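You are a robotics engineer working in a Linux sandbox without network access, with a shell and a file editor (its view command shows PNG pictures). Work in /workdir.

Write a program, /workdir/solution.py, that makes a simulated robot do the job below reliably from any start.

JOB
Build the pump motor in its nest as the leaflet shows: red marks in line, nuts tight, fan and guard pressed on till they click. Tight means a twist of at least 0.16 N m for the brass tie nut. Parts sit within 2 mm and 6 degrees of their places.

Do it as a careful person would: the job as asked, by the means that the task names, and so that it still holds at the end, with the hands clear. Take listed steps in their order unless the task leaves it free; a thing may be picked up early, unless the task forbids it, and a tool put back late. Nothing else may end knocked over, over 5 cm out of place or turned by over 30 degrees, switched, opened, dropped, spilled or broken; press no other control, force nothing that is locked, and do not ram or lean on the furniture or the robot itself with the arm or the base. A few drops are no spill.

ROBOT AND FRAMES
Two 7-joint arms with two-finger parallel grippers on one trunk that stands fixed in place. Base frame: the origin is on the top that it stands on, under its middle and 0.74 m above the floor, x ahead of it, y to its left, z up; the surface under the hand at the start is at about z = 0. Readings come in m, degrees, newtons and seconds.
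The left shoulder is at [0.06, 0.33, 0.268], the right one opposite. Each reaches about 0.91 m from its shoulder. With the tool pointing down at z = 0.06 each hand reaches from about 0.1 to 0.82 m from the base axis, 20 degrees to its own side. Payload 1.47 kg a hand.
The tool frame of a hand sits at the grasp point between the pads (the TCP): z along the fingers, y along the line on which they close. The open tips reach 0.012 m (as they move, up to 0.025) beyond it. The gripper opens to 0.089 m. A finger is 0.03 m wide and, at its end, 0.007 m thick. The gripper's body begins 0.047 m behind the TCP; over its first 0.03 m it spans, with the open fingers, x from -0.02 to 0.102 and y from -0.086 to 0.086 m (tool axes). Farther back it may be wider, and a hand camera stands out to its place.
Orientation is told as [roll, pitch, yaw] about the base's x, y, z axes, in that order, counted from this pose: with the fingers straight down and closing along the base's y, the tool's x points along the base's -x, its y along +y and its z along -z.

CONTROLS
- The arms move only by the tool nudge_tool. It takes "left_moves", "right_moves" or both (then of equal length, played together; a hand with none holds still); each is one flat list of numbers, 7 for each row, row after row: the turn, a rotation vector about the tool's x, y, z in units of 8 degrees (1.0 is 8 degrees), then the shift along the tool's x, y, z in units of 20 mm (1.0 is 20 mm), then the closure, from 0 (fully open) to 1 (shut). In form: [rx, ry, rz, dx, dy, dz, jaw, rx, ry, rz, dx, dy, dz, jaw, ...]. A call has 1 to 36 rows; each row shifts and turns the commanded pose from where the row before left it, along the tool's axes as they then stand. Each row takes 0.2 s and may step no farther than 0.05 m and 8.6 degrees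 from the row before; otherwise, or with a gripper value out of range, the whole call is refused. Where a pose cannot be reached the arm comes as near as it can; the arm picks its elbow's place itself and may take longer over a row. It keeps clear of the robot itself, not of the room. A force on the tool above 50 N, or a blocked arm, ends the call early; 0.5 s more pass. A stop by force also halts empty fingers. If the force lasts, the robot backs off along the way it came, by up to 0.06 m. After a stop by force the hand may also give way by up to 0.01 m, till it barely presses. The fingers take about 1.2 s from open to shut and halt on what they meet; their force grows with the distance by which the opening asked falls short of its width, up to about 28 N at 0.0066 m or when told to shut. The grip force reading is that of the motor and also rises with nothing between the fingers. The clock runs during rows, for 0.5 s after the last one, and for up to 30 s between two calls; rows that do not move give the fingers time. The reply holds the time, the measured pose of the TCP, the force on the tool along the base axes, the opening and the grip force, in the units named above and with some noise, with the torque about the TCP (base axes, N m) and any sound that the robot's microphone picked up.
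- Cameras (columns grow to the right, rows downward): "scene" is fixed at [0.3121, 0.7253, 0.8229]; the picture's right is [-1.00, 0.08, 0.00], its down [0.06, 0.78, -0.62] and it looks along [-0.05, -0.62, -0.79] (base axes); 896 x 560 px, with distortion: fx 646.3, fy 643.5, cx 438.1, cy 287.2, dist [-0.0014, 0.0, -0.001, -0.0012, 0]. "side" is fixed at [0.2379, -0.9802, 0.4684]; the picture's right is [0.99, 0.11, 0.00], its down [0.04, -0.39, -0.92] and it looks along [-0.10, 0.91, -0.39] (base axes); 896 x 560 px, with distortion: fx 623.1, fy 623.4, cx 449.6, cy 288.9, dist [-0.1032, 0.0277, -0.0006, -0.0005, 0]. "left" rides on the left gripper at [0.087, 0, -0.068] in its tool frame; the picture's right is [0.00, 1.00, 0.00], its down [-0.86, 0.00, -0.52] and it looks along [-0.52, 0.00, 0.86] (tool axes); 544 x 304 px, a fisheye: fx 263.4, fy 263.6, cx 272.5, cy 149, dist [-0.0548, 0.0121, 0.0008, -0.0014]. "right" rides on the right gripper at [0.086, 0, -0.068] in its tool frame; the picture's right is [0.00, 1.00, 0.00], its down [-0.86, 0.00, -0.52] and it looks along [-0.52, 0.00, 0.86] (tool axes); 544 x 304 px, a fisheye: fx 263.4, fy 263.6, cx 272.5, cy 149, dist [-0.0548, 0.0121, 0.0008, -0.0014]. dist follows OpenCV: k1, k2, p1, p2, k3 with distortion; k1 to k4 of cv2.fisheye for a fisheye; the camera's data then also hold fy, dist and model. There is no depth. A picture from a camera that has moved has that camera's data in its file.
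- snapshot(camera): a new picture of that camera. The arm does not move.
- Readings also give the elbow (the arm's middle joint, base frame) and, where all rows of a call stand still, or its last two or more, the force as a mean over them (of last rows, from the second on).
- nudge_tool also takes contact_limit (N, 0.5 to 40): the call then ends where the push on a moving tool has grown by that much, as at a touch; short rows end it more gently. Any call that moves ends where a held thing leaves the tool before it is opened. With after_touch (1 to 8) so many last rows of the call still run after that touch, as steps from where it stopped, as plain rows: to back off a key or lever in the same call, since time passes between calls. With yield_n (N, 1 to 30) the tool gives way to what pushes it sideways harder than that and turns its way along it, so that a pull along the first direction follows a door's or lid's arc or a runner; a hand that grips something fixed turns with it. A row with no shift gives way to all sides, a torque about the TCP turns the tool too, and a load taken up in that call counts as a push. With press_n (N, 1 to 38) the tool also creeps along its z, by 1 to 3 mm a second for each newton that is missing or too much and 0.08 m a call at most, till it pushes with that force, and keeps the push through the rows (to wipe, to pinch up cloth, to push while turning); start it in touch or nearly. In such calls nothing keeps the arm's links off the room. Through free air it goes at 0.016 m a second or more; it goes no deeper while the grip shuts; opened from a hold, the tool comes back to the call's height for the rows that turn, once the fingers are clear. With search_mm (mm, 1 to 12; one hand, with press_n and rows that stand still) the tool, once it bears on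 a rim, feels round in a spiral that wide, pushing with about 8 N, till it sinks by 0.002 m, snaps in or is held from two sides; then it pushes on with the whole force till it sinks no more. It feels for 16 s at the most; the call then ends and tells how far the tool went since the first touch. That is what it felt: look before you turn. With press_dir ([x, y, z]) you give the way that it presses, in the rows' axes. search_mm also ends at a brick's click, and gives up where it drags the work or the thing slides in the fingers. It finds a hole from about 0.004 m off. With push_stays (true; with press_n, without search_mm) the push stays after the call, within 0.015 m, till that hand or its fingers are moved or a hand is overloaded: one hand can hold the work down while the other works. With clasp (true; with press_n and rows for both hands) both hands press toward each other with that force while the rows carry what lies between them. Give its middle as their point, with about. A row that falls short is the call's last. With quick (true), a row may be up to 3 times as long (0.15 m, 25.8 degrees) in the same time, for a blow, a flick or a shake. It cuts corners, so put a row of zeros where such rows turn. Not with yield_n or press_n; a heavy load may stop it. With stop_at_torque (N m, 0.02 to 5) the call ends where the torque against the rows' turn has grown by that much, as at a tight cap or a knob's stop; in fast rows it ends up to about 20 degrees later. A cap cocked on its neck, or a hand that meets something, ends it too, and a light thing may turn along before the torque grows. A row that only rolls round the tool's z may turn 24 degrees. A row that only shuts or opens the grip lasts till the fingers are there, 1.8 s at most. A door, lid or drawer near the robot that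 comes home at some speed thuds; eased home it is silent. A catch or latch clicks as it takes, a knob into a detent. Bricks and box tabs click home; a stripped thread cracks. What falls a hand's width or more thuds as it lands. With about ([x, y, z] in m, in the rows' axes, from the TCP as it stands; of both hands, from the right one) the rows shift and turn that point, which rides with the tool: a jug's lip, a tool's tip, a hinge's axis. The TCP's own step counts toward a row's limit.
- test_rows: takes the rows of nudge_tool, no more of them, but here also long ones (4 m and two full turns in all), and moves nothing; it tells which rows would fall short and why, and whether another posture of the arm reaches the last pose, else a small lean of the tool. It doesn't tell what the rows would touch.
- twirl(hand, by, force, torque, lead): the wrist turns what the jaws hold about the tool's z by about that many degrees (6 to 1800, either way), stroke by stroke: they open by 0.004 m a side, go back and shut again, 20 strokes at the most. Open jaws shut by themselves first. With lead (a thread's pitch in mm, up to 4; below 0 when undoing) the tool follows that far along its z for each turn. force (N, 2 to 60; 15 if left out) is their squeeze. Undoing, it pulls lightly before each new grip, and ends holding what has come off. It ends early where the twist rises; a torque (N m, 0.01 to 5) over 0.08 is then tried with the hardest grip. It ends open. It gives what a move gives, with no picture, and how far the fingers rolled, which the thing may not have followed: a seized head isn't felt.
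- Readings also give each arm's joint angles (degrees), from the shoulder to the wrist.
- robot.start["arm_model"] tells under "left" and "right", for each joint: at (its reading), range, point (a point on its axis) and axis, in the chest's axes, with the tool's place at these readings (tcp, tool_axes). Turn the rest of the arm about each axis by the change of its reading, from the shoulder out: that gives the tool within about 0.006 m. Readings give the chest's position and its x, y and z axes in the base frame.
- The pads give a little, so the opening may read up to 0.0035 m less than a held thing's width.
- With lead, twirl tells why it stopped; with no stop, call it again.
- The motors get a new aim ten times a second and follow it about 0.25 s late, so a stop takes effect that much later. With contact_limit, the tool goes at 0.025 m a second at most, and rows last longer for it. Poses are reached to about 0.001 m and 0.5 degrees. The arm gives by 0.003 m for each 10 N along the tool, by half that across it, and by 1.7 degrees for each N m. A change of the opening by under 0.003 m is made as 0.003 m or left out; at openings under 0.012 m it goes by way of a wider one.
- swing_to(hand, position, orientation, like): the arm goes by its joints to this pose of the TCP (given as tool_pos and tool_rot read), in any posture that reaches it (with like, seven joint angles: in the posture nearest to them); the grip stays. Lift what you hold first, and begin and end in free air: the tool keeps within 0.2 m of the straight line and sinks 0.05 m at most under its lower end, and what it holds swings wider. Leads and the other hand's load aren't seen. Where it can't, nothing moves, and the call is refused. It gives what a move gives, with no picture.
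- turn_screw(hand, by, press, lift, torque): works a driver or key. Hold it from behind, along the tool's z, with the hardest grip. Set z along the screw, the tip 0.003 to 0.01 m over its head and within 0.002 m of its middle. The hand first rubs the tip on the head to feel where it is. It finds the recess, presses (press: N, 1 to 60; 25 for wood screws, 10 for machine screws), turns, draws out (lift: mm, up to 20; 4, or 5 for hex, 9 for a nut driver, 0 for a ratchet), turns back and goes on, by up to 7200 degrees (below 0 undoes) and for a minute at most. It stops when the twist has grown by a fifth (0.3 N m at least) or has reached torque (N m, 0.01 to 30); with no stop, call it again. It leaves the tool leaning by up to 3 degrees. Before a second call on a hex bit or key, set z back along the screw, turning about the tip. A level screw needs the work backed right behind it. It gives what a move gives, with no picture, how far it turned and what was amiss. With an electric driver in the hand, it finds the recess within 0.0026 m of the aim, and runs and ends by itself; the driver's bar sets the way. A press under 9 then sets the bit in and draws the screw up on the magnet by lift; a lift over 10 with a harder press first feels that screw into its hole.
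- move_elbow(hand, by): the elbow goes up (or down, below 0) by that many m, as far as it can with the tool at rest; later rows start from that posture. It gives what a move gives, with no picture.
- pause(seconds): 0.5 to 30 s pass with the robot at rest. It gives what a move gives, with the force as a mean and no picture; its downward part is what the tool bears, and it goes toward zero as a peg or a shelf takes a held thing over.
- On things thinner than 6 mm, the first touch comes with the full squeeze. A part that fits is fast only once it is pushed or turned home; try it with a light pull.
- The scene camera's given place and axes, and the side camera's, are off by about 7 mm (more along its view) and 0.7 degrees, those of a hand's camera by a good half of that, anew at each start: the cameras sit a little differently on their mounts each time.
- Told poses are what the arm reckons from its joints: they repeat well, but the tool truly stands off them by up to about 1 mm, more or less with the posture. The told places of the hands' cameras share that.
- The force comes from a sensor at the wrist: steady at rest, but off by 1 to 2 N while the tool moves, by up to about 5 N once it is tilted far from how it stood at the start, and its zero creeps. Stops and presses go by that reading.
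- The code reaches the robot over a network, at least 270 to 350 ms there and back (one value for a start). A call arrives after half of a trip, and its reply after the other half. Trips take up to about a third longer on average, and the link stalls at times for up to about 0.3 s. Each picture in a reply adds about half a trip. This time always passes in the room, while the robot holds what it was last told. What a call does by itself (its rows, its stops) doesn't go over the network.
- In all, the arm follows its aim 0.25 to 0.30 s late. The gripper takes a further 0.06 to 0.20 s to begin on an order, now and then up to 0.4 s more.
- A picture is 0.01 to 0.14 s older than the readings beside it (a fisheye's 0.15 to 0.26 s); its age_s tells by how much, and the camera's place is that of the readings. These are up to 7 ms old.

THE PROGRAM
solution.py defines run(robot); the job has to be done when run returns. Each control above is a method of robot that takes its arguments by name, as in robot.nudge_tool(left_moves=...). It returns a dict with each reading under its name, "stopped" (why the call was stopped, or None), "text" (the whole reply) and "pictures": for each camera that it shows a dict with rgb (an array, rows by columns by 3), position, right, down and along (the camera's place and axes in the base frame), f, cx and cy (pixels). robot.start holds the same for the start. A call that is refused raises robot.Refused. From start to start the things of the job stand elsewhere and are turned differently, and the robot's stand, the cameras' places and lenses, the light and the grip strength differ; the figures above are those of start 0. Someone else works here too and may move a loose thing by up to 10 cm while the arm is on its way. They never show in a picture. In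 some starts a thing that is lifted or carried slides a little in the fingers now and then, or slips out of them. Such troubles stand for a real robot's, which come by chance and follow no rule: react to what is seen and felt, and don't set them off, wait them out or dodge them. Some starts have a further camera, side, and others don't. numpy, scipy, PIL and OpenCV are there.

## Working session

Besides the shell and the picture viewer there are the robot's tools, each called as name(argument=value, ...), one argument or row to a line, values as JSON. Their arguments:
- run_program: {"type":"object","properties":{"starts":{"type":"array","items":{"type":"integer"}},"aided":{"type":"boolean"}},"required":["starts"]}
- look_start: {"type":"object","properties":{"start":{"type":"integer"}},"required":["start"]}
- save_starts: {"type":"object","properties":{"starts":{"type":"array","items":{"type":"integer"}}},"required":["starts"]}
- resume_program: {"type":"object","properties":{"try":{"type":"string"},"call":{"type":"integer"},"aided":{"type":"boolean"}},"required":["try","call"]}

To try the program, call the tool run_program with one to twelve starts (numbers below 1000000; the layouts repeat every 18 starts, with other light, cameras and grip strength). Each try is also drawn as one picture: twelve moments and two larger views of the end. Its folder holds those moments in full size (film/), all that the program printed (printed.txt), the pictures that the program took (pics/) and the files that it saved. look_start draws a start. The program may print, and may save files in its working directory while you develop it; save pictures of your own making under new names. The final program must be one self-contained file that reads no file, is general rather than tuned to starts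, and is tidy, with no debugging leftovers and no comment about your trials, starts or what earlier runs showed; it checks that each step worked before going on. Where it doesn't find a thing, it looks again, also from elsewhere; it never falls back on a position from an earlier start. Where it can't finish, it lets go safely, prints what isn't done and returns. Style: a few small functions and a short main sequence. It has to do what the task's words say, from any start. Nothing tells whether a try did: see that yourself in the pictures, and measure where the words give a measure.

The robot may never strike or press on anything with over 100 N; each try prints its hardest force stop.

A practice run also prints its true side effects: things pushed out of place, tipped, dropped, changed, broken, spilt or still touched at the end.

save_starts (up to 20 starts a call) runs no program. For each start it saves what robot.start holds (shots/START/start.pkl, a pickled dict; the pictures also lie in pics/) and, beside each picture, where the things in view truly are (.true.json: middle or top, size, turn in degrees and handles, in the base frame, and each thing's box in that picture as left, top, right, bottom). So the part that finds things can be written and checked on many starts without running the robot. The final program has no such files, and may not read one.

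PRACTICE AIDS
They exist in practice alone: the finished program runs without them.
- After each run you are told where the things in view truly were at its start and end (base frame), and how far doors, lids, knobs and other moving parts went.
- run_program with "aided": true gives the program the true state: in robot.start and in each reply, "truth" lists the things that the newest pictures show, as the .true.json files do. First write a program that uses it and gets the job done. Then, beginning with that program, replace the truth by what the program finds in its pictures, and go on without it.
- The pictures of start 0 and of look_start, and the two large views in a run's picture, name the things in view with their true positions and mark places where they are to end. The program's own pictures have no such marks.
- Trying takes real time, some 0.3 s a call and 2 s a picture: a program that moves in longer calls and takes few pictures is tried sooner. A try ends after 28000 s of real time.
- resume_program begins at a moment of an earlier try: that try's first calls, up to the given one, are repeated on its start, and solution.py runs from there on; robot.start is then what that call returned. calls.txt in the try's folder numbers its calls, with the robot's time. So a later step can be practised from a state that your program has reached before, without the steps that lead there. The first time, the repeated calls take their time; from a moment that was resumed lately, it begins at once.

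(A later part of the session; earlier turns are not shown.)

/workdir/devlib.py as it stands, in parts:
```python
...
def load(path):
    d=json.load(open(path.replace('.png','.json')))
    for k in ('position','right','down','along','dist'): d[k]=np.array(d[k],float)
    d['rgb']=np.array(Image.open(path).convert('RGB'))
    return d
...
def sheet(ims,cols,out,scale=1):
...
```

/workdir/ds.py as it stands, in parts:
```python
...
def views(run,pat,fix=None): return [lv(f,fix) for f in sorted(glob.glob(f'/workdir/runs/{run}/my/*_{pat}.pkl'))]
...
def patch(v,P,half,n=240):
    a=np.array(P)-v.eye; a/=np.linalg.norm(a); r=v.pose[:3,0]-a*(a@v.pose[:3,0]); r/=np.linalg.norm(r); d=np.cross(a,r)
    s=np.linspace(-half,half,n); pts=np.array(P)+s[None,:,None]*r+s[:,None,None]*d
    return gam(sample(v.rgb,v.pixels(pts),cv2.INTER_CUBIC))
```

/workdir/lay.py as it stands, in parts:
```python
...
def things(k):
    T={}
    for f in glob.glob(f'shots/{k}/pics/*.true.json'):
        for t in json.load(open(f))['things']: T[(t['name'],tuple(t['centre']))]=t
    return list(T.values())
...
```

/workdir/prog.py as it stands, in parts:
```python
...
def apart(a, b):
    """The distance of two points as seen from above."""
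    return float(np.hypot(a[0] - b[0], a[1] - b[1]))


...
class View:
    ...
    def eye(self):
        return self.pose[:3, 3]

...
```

```bash
cd /workdir; cat dev.py ds.py devfit.py lay.py mkcal.py solution.py
```

```text
import os, json, time, pickle, numpy as np
from PIL import Image
np.set_printoptions(precision=4,suppress=True,linewidth=200)
def number(): return int(os.getcwd().split('start')[-1].split('_')[0])
class Spy:
    """logs calls and saves each snapshot with camera data, readings and truth"""
    def __init__(s,robot):
        s.robot=robot; s.start=robot.start; s.Refused=robot.Refused; s.last=robot.start; s.n=0; s.tag=''
        s.truth={}; s.note(robot.start); os.makedirs('my',exist_ok=True); s.log=open('log.txt','w')
        pickle.dump(robot.start,open('my/start.pkl','wb'))
    def note(s,r):
        s.seen=r.get('truth') or getattr(s,'seen',[])
    def say(s,*a): print(*a,file=s.log,flush=True)
    def __getattr__(s,name):
        def call(**kw):
            s.n+=1; t=time.time()
            try: r=getattr(s.robot,name)(**kw)
            except s.Refused as e:
                s.say(f'{s.n} {name} REFUSED',str(e)[:200],{k:np.round(v,3).tolist() for k,v in kw.items() if k in('position','like')}); raise
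            s.note(r)
            if name=='snapshot':
                pic=r['pictures'][kw['camera']]
                d=dict(picture=pic,camera=kw['camera'],read={k:v for k,v in s.last.items() if k not in('pictures','text','arm_model','truth')},truth=r.get('truth'),tag=s.tag)
                pickle.dump(d,open(f'my/{s.n:04d}_{s.tag}.pkl','wb')); s.say(f'{s.n} snap {kw["camera"]} {s.tag}')
            elif name=='test_rows': s.say(f'{s.n} test',r['text'][:200])
            else:
                s.last=r; h=kw.get('hand') or ('left' if 'left_moves' in kw else 'right')
                opt={k:(np.round(v,4).tolist() if not isinstance(v,(str,bool)) else v) for k,v in kw.items() if k not in('hand','left_moves','right_moves','position','orientation','like')}
                known=('clock','left_','right_','chest','left joints','right joints','truth')
                extra=[l for l in r['text'].split('\n') if not l.startswith(known)]
                s.say(f"{s.n} {r['clock']} {name[:5]} {h[0]} {opt or ''} p{np.round(np.array(r[h+'_tool_pos'])*1000,1).tolist()} r{r[h+'_tool_rot']} F{r.get(h+'_mean force',r[h+'_wrist_force'])} gap{r[h+'_finger_gap']*1000:.1f}",
                      'q%s'%np.round(r[h+'_joint angles']).astype(int).tolist() if name=='swing_to' else '',' | '.join(extra)[:420])
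            return r
        return call
from prog import *
import pickle,glob
from devlib import sheet
from lay import things
np.set_printoptions(precision=4,suppress=True,linewidth=200)
def lv(f,fix=None):
    d=pickle.load(open(f,'rb')); h=d['camera']; r=d['read']
    if h in('left','right'):
        tool=frame(r[h+'_tool_pos'],Rotation.from_euler('xyz',r[h+'_tool_rot'],degrees=True).as_matrix()@TOLD_ZERO)
        v=View(d['picture'],np.eye(4) if fix is None else fix[h],tool,r[h+'_finger_gap'])
    else: v=View(d['picture'])
    v.hand=h; v.tag=d['tag']; v.truth=d['truth']; v.file=f
    return v
def views(run,pat,fix=None): return [lv(f,fix) for f in sorted(glob.glob(f'/workdir/runs/{run}/my/*_{pat}.pkl'))]
def gam(im,g=0.7): return (255*(np.clip(im,0,255)/255)**g).astype(np.uint8)
def patch(v,P,half,n=240):
    a=np.array(P)-v.eye; a/=np.linalg.norm(a); r=v.pose[:3,0]-a*(a@v.pose[:3,0]); r/=np.linalg.norm(r); d=np.cross(a,r)
    s=np.linspace(-half,half,n); pts=np.array(P)+s[None,:,None]*r+s[:,None,None]*d
    return gam(sample(v.rgb,v.pixels(pts),cv2.INTER_CUBIC))
from ds import *
from scipy.optimize import least_squares
def line(a,b,z,n):
    run=np.subtract(b,a); p=a+run*(np.arange(n)[:,None]+.5)/n
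    return np.column_stack([p*MM,np.full(n,z*MM),np.tile([run[1],-run[0]]/np.hypot(*run),(n,1))])
def arc(r,z,n,span=(0,360),m=(0,0),s=1):
    a=np.radians(span[0]+(span[1]-span[0])*(np.arange(n)+.5)/n); o=np.c_[np.cos(a),np.sin(a)]; return np.column_stack([(m+r*o)*MM,np.full(n,z*MM),s*o])
def joint(items,x0,spreads,reaches,fixed=()):
    """items: list of (view, fn(x)->(camera,pose,outline), used indices)"""
    x=np.array(x0,float); spreads=np.array(spreads,float)
    for reach in reaches:
        A=np.diag(0.25/spreads**2); b=-0.25*(x-x0)/spreads**2; rs=[]
        for v,fn,idx in items:
            cam,pose,o=fn(x); px,n=project_outline(v,cam,pose,o); m,w=nearest_edges(v,px,n,reach)
            J=[]
            for i in idx:
                y=x.copy(); y[i]+=spreads[i]*0.01; c2,p2,o2=fn(y); J.append(((v.pixels(carry(p2,o2[:,:3]),c2)-px)*n).sum(1)/(spreads[i]*0.01))
            J=np.array(J); rs.append(m[w>0.3]); w=w/(1+(2.5*m/reach)**2)
            A[np.ix_(idx,idx)]+=J*w@J.T; b[idx]+=J@(w*m)
        x=x+np.linalg.solve(A,b)
    return x,rs
def draw(v,cam,pose,o,P,half,n=300):
    im=patch(v,P,half,n).copy()
    a=np.array(P)-v.eye; D=np.linalg.norm(a); a/=D; r=v.pose[:3,0]-a*(a@v.pose[:3,0]); r/=np.linalg.norm(r); d=np.cross(a,r)
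    q=carry(v.pose@np.linalg.inv(cam)@pose,o[:,:3])-v.eye
    for u,w in zip(q@r/(q@a)*D,q@d/(q@a)*D): cv2.circle(im,(int(round((u/half+1)/2*(n-1))),int(round((w/half+1)/2*(n-1)))),0,(255,0,255),-1)
    return im
from devlib import *
import json
def things(k):
    T={}
    for f in glob.glob(f'shots/{k}/pics/*.true.json'):
        for t in json.load(open(f))['things']: T[(t['name'],tuple(t['centre']))]=t
    return list(T.values())
if __name__=='__main__':
  ims=[]
  for k in range(18):
    c=load(f'shots/{k}/pics/000_scene.png')
    res=0.004;W,H=400,280
    im=plane(c,[0.3,0,0],[0,-1,0],[-1,0,0],W,H,res,cv2.INTER_AREA).copy()
    def px(p): return (int(-p[1]/res+W/2),int(-(p[0]-0.3)/res+H/2))
    for t in things(k):
        box=cv2.boxPoints(((t['centre'][0],t['centre'][1]),(t['size'][0],t['size'][1]),t['yaw']))
        cv2.polylines(im,[np.array([px(b) for b in box])],True,(255,255,0),1)
    for s in(-1,1):
        cv2.circle(im,px([0.06,0.33*s]),int(0.21/res),(255,0,0),1); cv2.circle(im,px([0.06,0.33*s]),int(0.72/res),(255,0,255),1)
    cv2.circle(im,px([0,0]),int(0.045/res),(0,255,255),1)
    cv2.putText(im,str(k),(5,20),0,0.7,(255,255,255),2)
    ims.append(im)
  sheet(ims,5,'v/a.png')
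from t_cal import *
import time,sys
for d in sorted(glob.glob(f'runs/{sys.argv[1]}_*')):
    run=d[5:]; V,N=coarse(run); out={}
    for h in('left','right'):
        t=time.time(); W=[v for v in V if v.hand==h]
        if not W: out[h]=np.eye(4); print(run,h,'none'); continue
        fix,n,w=calibrate(W,N); out[h]=fix; out[h+'_nest']=n
        print(run,h,len(W),(fix[:3,3]*1e3).round(1),np.degrees(cv2.Rodrigues(fix[:3,:3])[0][:,0]).round(2),(n[:2,3]*1e3).round(1),round(yaw_of(n),2),round(w,2),f'{time.time()-t:.1f}s')
    pickle.dump(out,open(f'{d}/cal.pkl','wb'))
import sys; sys.path.insert(0,'/workdir')
from prog import *
from dev import *
from lay import things
class Th:
    def __init__(s,t): s.t=t
    def cylinders(s):
        t=s.t; return np.array([[*t['centre'][:2],max(t['size'][:2])/2+0.003,0,t['foot_top_z'][1]]])
def run(robot):
    import lay; os.chdir('/workdir'); k=None
def run(robot):
    n=number(); cwd=os.getcwd(); os.chdir('/workdir'); T=things(n%18); os.chdir(cwd)
    spy=Spy(robot); cell=Cell(spy)
    L=[t for t in T if 'motor leaflet' in t['name']][0]
    cell.leaflet=upright([*L['centre'][:2],0],L['yaw']+90)
    N=spot_nest([View(p) for p in robot.start['pictures'].values()])[1]
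    yaw=yaw_of(N)+round((L['yaw']+90-yaw_of(N))/90)*90
    cell.nest=upright(N[:3,3],yaw); N=cell.nest
    names=('shield','bearing','stator','rotor','spacer','crankcase','eccentric','rod','collar','nut','fan','guard')
    parts=[t for t in T if t['name'].split()[-1] in names and apart(t['centre'],N[:3,3])<0.75]
    cell.things=[Th(t) for t in parts]
    spy.say('nest',N[:3,3],yaw)
    for arm in cell.arms:
        b=bearing(N[:3,3]-arm.shoulder)
        for i,(rel,h,pitch,aside) in enumerate([(-135,0.18,20,0),(-45,0.18,20,0),(0,0.26,12,0),(0,0.2,25,0.09),(45,0.18,20,0),(135,0.18,20,0)]):
            spy.tag=f'cal{arm.name}{i}'
            places=[(aside,b+rel,z) for z in (0,0.03,0.06,0.1)]
            a,v=cell.look_at(N[:3,3],h,pitch,[arm],[b+rel+d for d in(0,-15,15)],places)
            if a is None: spy.say('NOLOOK',spy.tag)
    pts=[carry(N,[x,y,0]) for y in (-0.5,-0.3,-0.1,0.1,0.3,0.5) for x in ((-0.16,0.1) if round(y*10)%4==1 else (0.1,-0.16))]
    for i,p in enumerate(pts):
        spy.tag=f'survey{i}'; p[0]=max(p[0],-0.08)
        a,v=cell.look_at(p,SURVEY_HEIGHT,SURVEY_PITCH)
        if a is None: spy.say('NOLOOK',spy.tag,p)
    for t in sorted(parts,key=lambda t:-t['centre'][1]):
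        spy.tag='top_'+t['name'].replace(' ','-')
        a,v=cell.look_at(np.array([*t['centre'][:2],0.01]))
        if a is None: spy.say('NOLOOK',spy.tag,t['centre'])
    print('done',spy.last['clock'])
```

```bash
cd /workdir; ls v | head -100; ls start0/pics; ls runs/010_start18/my; cat fake.py; cat /tmp/t2.py; cat t_cal.py
```

```text
a.png
b.png
c.png
m0.png
m1.png
m2.png
000_left.json
000_left.png
000_right.json
000_right.png
000_scene.json
000_scene.png
000_side.json
000_side.png
0004_calleft0.pkl
0006_calleft1.pkl
0008_calleft2.pkl
0010_calleft3.pkl
0012_calleft4.pkl
0014_calleft5.pkl
0019_calright0.pkl
0021_calright1.pkl
0023_calright2.pkl
0025_calright3.pkl
0027_calright4.pkl
0029_calright5.pkl
0032_survey0.pkl
0036_survey1.pkl
0042_survey2.pkl
0045_survey3.pkl
0047_survey4.pkl
0049_survey5.pkl
0051_survey6.pkl
0053_survey7.pkl
0055_survey8.pkl
0070_survey10.pkl
0073_survey11.pkl
0075_top_small-stator.pkl
0077_top_brass-spacer.pkl
0079_top_black-sealed-bearing.pkl
0081_top_black-sealed-bearing.pkl
0085_top_four-legged-guard.pkl
0089_top_end-shield.pkl
0091_top_small-rotor.pkl
0095_top_flanged-crankcase.pkl
0097_top_white-fan.pkl
0099_top_brass-tie-nut.pkl
0101_top_blue-collar.pkl
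0103_top_brass-tie-nut.pkl
0105_top_red-sealed-bearing.pkl
0108_top_weighted-eccentric.pkl
0115_top_piston-rod.pkl
start.pkl
"""offline stand-in robot: kinematics only"""
import pickle, numpy as np, sys, os
sys.path.insert(0,'/workdir')
import prog
from scipy.spatial.transform import Rotation
class Fake:
    class Refused(Exception): pass
    def __init__(s,k):
        s.start=pickle.load(open(f'/workdir/shots/{k}/start.pkl','rb')); s.r=dict(s.start); s.r['text']=''; s.swings=0
    def swing_to(s,hand,position,orientation,like):
        s.swings+=1
        s.r=dict(s.r); s.r[hand+'_tool_pos']=list(position); s.r[hand+'_tool_rot']=list(np.round(orientation,2)); s.r[hand+'_joint angles']=list(like); return s.r
    def nudge_tool(s,**kw): return s.r
    def snapshot(s,camera): return dict(pictures={camera:s.start['pictures'][camera]})
import sys,os,time; sys.path.insert(0,'/workdir')
from fake import *
import solution, prog
old=prog.Cell.travel
def tr(s,arm,pose,j):
    t=time.time(); r=old(s,arm,pose,j)
    if not r or time.time()-t>1: print(arm.name,r,round(time.time()-t,1),arm.joints.round(),j.round(),pose[:3,3].round(3))
    return r
prog.Cell.travel=tr
for k in map(int,sys.argv[1:]):
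    os.makedirs(f'/tmp/f_start{k}',exist_ok=True); os.chdir(f'/tmp/f_start{k}'); f=Fake(k); solution.run(f)
from devfit import *
def nest_model(d):
    L,W,H,ri,ro,Ha,g,sx,sy,sr,rt=d
    return mirrored(line((L,0),(L,W-4),H,15),line((L-4,W),(0,W),H,20),arc(ri,H,12,(g+5,90),s=-1),arc(rt,Ha,12,(g+5,90),s=-1),arc(ro,Ha,12,(g+5,90)),line(direction(g)[:2]*(rt+1),direction(g)[:2]*(ro-1),Ha,3),arc(sr,H+1,12,(0,360),(sx,sy)),signs=ALL_ROUND)
def coarse(run):
    n=int(run.split('start')[1])
    V=views(run,'cal*'); L=[t for t in things(n%18) if 'motor leaflet' in t['name']][0]
    N=spot_nest(V[:3])[1]; return V,upright(N[:3,3],yaw_of(N)+round((L['yaw']+90-yaw_of(N))/90)*90)
if __name__=='__main__':
  for run in ('010_start18','010_start20','010_start22','010_start25','010_start31'):
    V,N=coarse(run)
    d0=[70,57,8,33,40.5,19,23,60.5,47,4.5,33]
    def fn(v):
        k=11+(v.hand=='right')*9
        return (v,lambda x:(v.told@small_motion(x[k:k+6]),N@upright([x[k+6],x[k+7],0],x[k+8]),nest_model(x[:11])),list(range(11))+list(range(k,k+9)))
    sp=[.004]*3+[.5]*3+[.01,.01,3]
    x,rs=joint([fn(v) for v in V],d0+[0]*18,[.01]*11+sp*2,[16,12,8,6,4,3,3])
    x,rs=joint([fn(v) for v in V],x,[3]*11+sp*2,[3,3,2,2,1.5,1.5,1,1,1,1])
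    print(run,x[:11].round(2)); print('   ',(x[11:].reshape(2,9)*[1e3,1e3,1e3,1,1,1,1e3,1e3,1]).round(2).tolist(),[round(float(np.median(abs(r))),2) for r in rs])
```

View /workdir/start0/pics/000_scene.png

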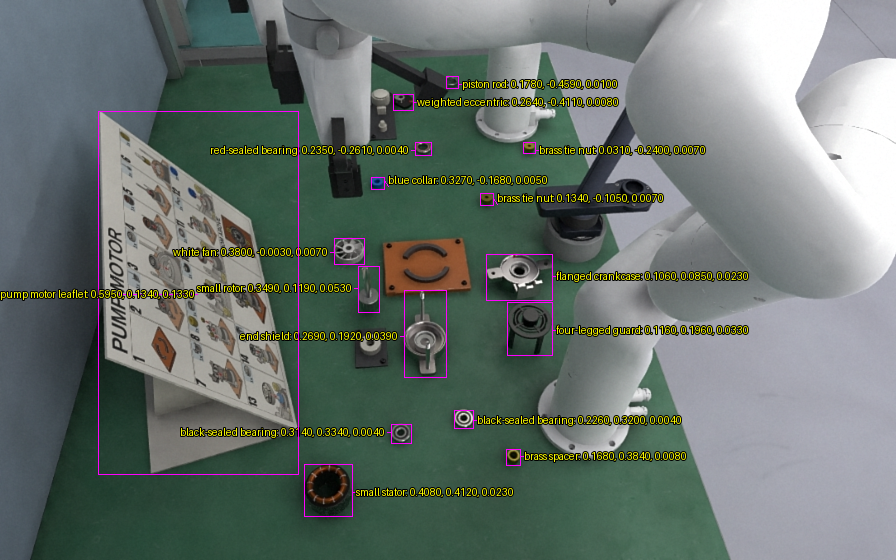

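```bash
cd /workdir; cat devlib.py | head -60; cat > t_top.py <<'E'
from ds import *
import sys
runs=sys.argv[2:]
ims=[]
for run in runs:
    fix=pickle.load(open(f'runs/{run}/cal.pkl','rb'))
    for name in sys.argv[1].split(','):
      for v in views(run,'top_*'+name,fix)[:1]:
        ts=[t for t in v.truth if t['name'].replace(' ','-')==v.tag[4:]]
        if not ts: print('none',run,name); continue
        t=min(ts,key=lambda t:apart(t['centre'],v.eye))
        print(run,v.hand,t['name'],t['centre'],t['size'],t['yaw'],t.get('tilt'),t['foot_top_z'],v.eye.round(3))
        ims.append(patch(v,t['centre'],max(t['size'][:2])*0.65,400))
sheet(ims,4,'v/a.png')
E
python t_top.py shield,stator,rotor,crankcase,eccentric,rod,fan,guard,black-sealed-bearing,red-sealed-bearing,spacer,nut 010_start20
```

```text
import numpy as np, cv2, json, glob, pickle
from PIL import Image
def load(path):
    d=json.load(open(path.replace('.png','.json')))
    for k in ('position','right','down','along','dist'): d[k]=np.array(d[k],float)
    d['rgb']=np.array(Image.open(path).convert('RGB'))
    return d
def proj(c,P):
    P=np.asarray(P,float)
    q=(P-c['position'])@np.stack([c['right'],c['down'],c['along']],1)
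    x,y,z=q[...,0],q[...,1],q[...,2]; k=c['dist']
    if c['model']=='fisheye':
        r=np.hypot(x,y)+1e-12; t=np.arctan2(r,z); t2=t*t
        s=t*(1+t2*(k[0]+t2*(k[1]+t2*(k[2]+t2*k[3]))))/r
        return np.stack([c['f']*x*s+c['cx'],c['fy']*y*s+c['cy']],-1)
    x=x/z;y=y/z;r2=x*x+y*y;g=1+r2*(k[0]+r2*(k[1]+r2*k[4]))
    return np.stack([c['f']*(x*g+2*k[2]*x*y+k[3]*(r2+2*x*x))+c['cx'],c['fy']*(y*g+k[2]*(r2+2*y*y)+2*k[3]*x*y)+c['cy']],-1)
def plane(c,o,u,v,w,h,res,interp=cv2.INTER_CUBIC):
    a,b=np.meshgrid((np.arange(w)-(w-1)/2)*res,(np.arange(h)-(h-1)/2)*res)
    m=proj(c,np.array(o)+a[...,None]*np.array(u)+b[...,None]*np.array(v)).astype(np.float32)
    return cv2.remap(c['rgb'],m[...,0],m[...,1],interp)
def sheet(ims,cols,out,scale=1):
    ims=[cv2.resize(i,None,fx=scale,fy=scale,interpolation=cv2.INTER_CUBIC) if scale!=1 else i for i in ims]
    h=max(i.shape[0] for i in ims); w=max(i.shape[1] for i in ims)
    S=np.zeros((h*((len(ims)+cols-1)//cols),w*cols,3),np.uint8)
    for n,i in enumerate(ims):
        if i.ndim==2: i=np.dstack([i]*3)
        S[n//cols*h:n//cols*h+i.shape[0],n%cols*w:n%cols*w+i.shape[1]]=i
    Image.fromarray(S).save(out)
010_start20 left end shield [0.219, 0.424, 0.039] [0.062, 0.106, 0.077] -44.0 0 [0.0, 0.077] [0.216 0.425 0.217]
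010_start20 left small stator [0.366, 0.289, 0.023] [0.056, 0.056, 0.046] -164.0 0 [0.0, 0.046] [0.365 0.292 0.177]
010_start20 right small rotor [0.448, 0.21, 0.057] [0.032, 0.032, 0.105] -178.0 0 [0.004, 0.109] [0.449 0.216 0.176]
010_start20 right flanged crankcase [0.199, 0.172, 0.023] [0.08, 0.106, 0.045] -132.0 0 [0.0, 0.045] [0.201 0.178 0.177]
010_start20 right weighted eccentric [0.358, 0.056, 0.008] [0.04, 0.044, 0.016] 92.0 0 [0.0, 0.016] [0.359 0.061 0.176]
010_start20 right piston rod [0.17, -0.053, 0.01] [0.079, 0.039, 0.034] -81.0 10 [-0.014, 0.034] [ 0.165 -0.051  0.176]
010_start20 left white fan [0.712, 0.522, 0.007] [0.049, 0.049, 0.014] -96.0 0 [0.0, 0.014] [0.712 0.525 0.176]
010_start20 left four-legged guard [0.382, 0.452, 0.033] [0.064, 0.064, 0.066] 28.0 0 [0.0, 0.067] [0.384 0.453 0.177]
010_start20 left black-sealed bearing [0.493, 0.315, 0.004] [0.026, 0.026, 0.008] 54.0 0 [0.0, 0.008] [0.494 0.317 0.177]
010_start20 right red-sealed bearing [0.258, 0.074, 0.004] [0.032, 0.032, 0.008] -129.0 0 [0.0, 0.008] [0.261 0.08  0.176]
010_start20 left brass spacer [0.505, 0.516, 0.008] [0.016, 0.016, 0.015] -146.0 0 [0.0, 0.015] [0.506 0.519 0.176]
010_start20 right brass tie nut [0.413, 0.116, 0.007] [0.021, 0.021, 0.014] -59.0 0 [0.0, 0.014] [0.416 0.122 0.177]
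```

View /workdir/v/a.png

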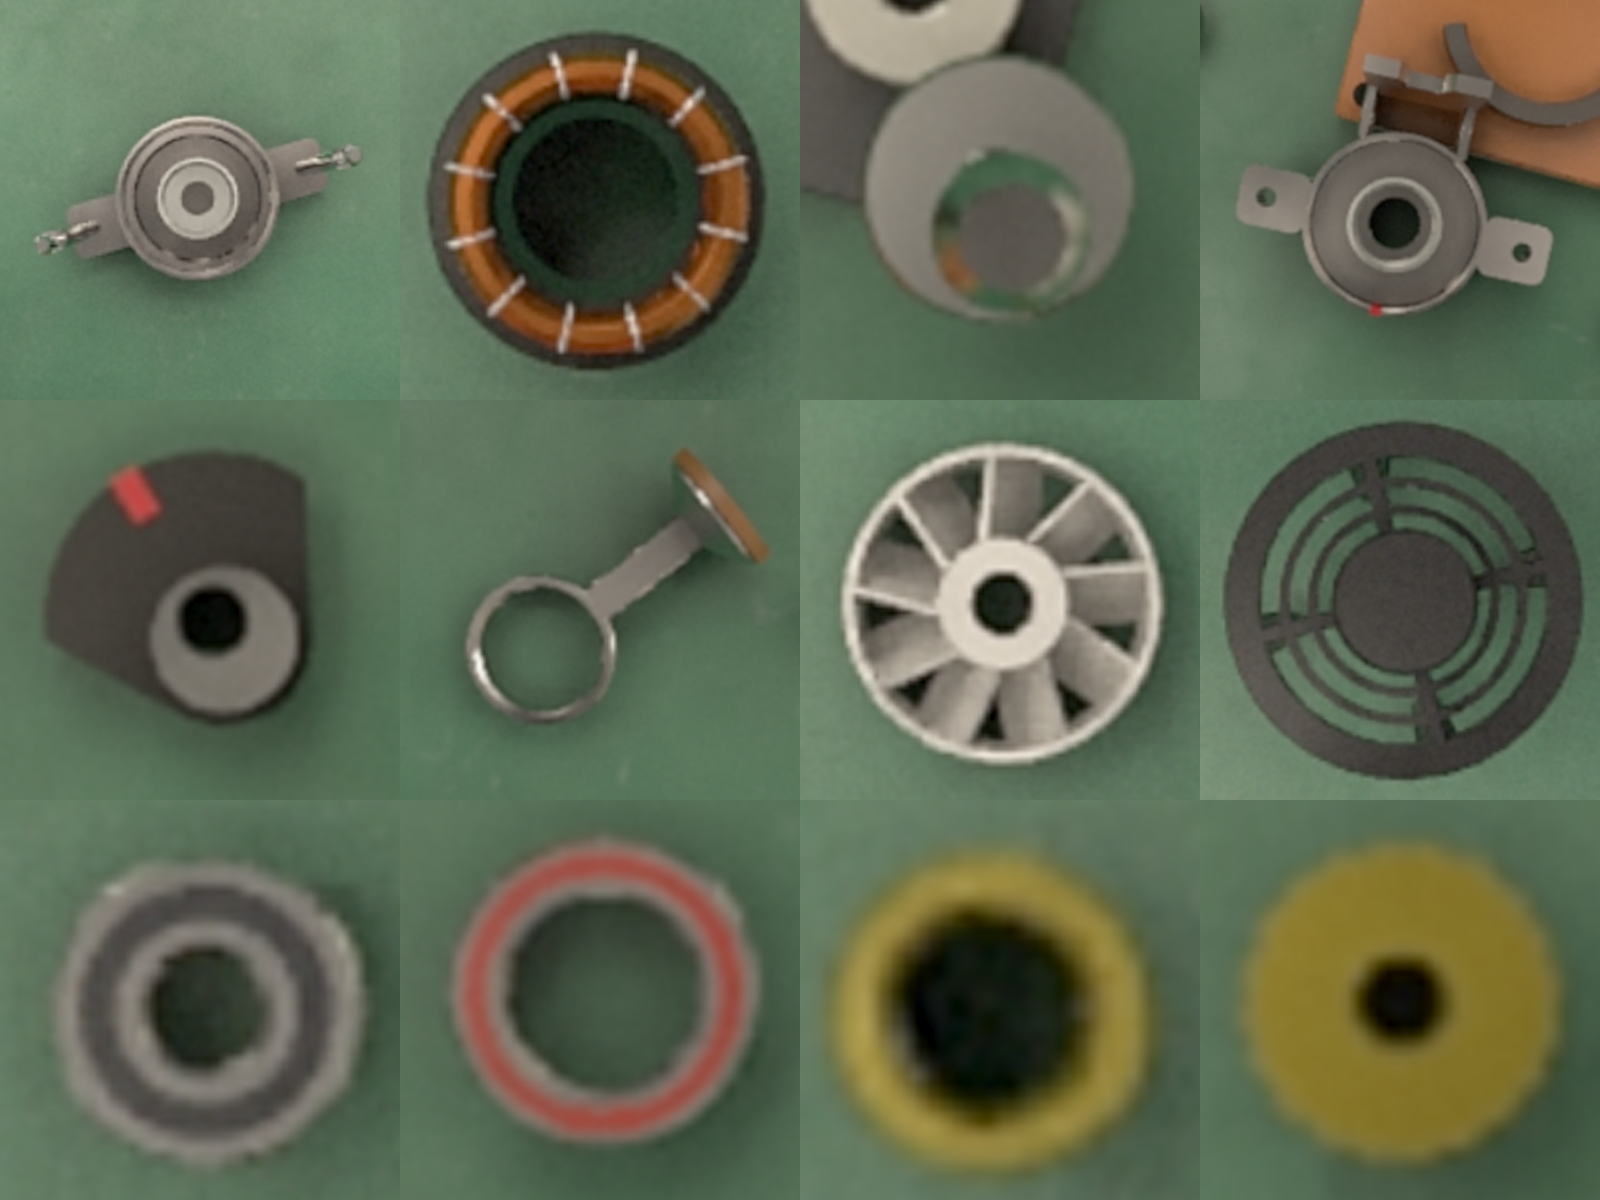

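```bash
cd /workdir; cat > t_sz.py <<'E'
from lay import things
import collections
D=collections.defaultdict(set)
for k in range(18):
    for t in things(k): D[t['name']].add((tuple(t['size']),t.get('tilt'),tuple(t['foot_top_z'])))
for n,s in D.items():
    if n.split()[-1] in ('shield','bearing','stator','rotor','spacer','crankcase','eccentric','rod','collar','nut','fan','guard','leaflet'): print(n,sorted(s,key=str)[:8])
E
python t_sz.py; ls runs/006_*/my | head -70; ls runs/007_*/my | sed 's/_[a-z]*[0-9]*\..*//' | sort | uniq -c
```

```text
end shield [((0.062, 0.106, 0.077), 0, (0.0, 0.077))]
black-sealed bearing [((0.026, 0.026, 0.008), 0, (0.0, 0.008))]
small stator [((0.056, 0.056, 0.046), 0, (0.0, 0.046))]
small rotor [((0.032, 0.032, 0.105), 0, (0.0, 0.105)), ((0.032, 0.032, 0.105), 0, (0.004, 0.109))]
brass spacer [((0.016, 0.016, 0.015), 0, (0.0, 0.015))]
flanged crankcase [((0.08, 0.106, 0.045), 0, (0.0, 0.045))]
weighted eccentric [((0.04, 0.044, 0.016), 0, (0.0, 0.016)), ((0.04, 0.044, 0.016), 27, (-0.005, 0.034)), ((0.04, 0.044, 0.016), 36, (-0.009, 0.038)), ((0.04, 0.044, 0.016), 40, (-0.005, 0.04)), ((0.04, 0.044, 0.016), 7, (-0.002, 0.021))]
red-sealed bearing [((0.032, 0.032, 0.008), 0, (0.0, 0.008))]
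piston rod [((0.079, 0.039, 0.034), 10, (-0.014, 0.034)), ((0.079, 0.039, 0.034), 12, (-0.013, 0.037)), ((0.079, 0.039, 0.034), 8, (-0.012, 0.034)), ((0.079, 0.039, 0.034), 9, (-0.013, 0.034))]
blue collar [((0.022, 0.022, 0.01), 0, (0.0, 0.01))]
brass tie nut [((0.021, 0.021, 0.014), 0, (0.0, 0.014))]
white fan [((0.049, 0.049, 0.014), 0, (0.0, 0.014))]
four-legged guard [((0.064, 0.064, 0.066), 0, (0.0, 0.067))]
pump motor leaflet [((0.42, 0.193, 0.265), 0, (0.0, 0.265))]
runs/006_start12/my:
crank_held.json
crank_held.png
crank_pre.json
crank_pre.png
crank_show0.json
crank_show0.png
crank_show1.json
crank_show1.png
crank_show2.json
crank_show2.png
crank_show3.json
crank_show3.png
crank_show4.json
crank_show4.png
crank_show5.json
crank_show5.png
crank_show6.json
crank_show6.png
crank_show7.json
crank_show7.png
crank_show8.json
crank_show8.png
crank_show9.json
crank_show9.png
crank_top0.json
crank_top0.png
crank_top1.json
crank_top1.png
crank_top2.json
crank_top2.png

runs/006_start14/my:
collar_held.json
collar_held.png
collar_pre.json
collar_pre.png
collar_show0.json
collar_show0.png
collar_show1.json
collar_show1.png
collar_show2.json
collar_show2.png
collar_show3.json
collar_show3.png
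collar_show4.json
collar_show4.png
collar_show5.json
collar_show5.png
collar_show6.json
collar_show6.png
collar_show7.json
collar_show7.png
collar_show8.json
collar_show8.png
collar_show9.json
collar_show9.png
collar_top0.json
collar_top0.png
collar_top1.json
collar_top1.png
collar_top2.json
collar_top2.png
red_held.json
red_held.png
red_pre.json
red_pre.png
red_show0.json
red_show0.png
red_show1.json
      3 
     30 crank
     30 eccentric
     30 fan
     30 guard
     30 nut
      1 runs/007_start17/my:
      1 runs/007_start6/my:
      1 runs/007_start7/my:
      1 runs/007_start8/my:
     30 spacer
```

```bash
cd /workdir; ls runs/00[67]_*/my/*_held.png; cat > t_show.py <<'E'
from devlib import *
import sys
ims=[]
for spec in sys.argv[1:]:
    run,name=spec.split('/')
    for tag in ['pre','held']+[f'show{i}' for i in range(10)]:
        try: c=load(f'runs/{run}/my/{name}_{tag}.png')
        except Exception as e: continue
        im=c['rgb']; im=(255*(im/255)**0.7).astype(np.uint8)
        ims.append(cv2.resize(im[:,100:444],None,fx=1.15,fy=1.15,interpolation=cv2.INTER_CUBIC))
sheet(ims,4,'v/a.png')
E
python t_show.py 007_start6/crank 2>&1 | tail -3; ls runs/007_start*/my/*held.png
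```

```text
runs/006_start12/my/crank_held.png
runs/006_start14/my/collar_held.png
runs/006_start14/my/red_held.png
runs/006_start14/my/rod_held.png
runs/006_start15/my/rotor_held.png
runs/006_start7/my/black_held.png
runs/006_start7/my/shield_held.png
runs/006_start7/my/stator_held.png
runs/006_start9/my/eccentric_held.png
runs/007_start17/my/nut_held.png
runs/007_start17/my/spacer_held.png
runs/007_start6/my/fan_held.png
runs/007_start6/my/guard_held.png
runs/007_start7/my/crank_held.png
runs/007_start8/my/eccentric_held.png
  File "/workdir/devlib.py", line 24, in sheet
    h=max(i.shape[0] for i in ims); w=max(i.shape[1] for i in ims)
ValueError: max() iterable argument is empty
runs/007_start17/my/nut_held.png
runs/007_start17/my/spacer_held.png
runs/007_start6/my/fan_held.png
runs/007_start6/my/guard_held.png
runs/007_start7/my/crank_held.png
runs/007_start8/my/eccentric_held.png
```

```bash
cd /workdir; python t_show.py 007_start7/crank; cp v/a.png v/b.png;  python t_show.py 007_start6/guard
```

```text
(no output)
```

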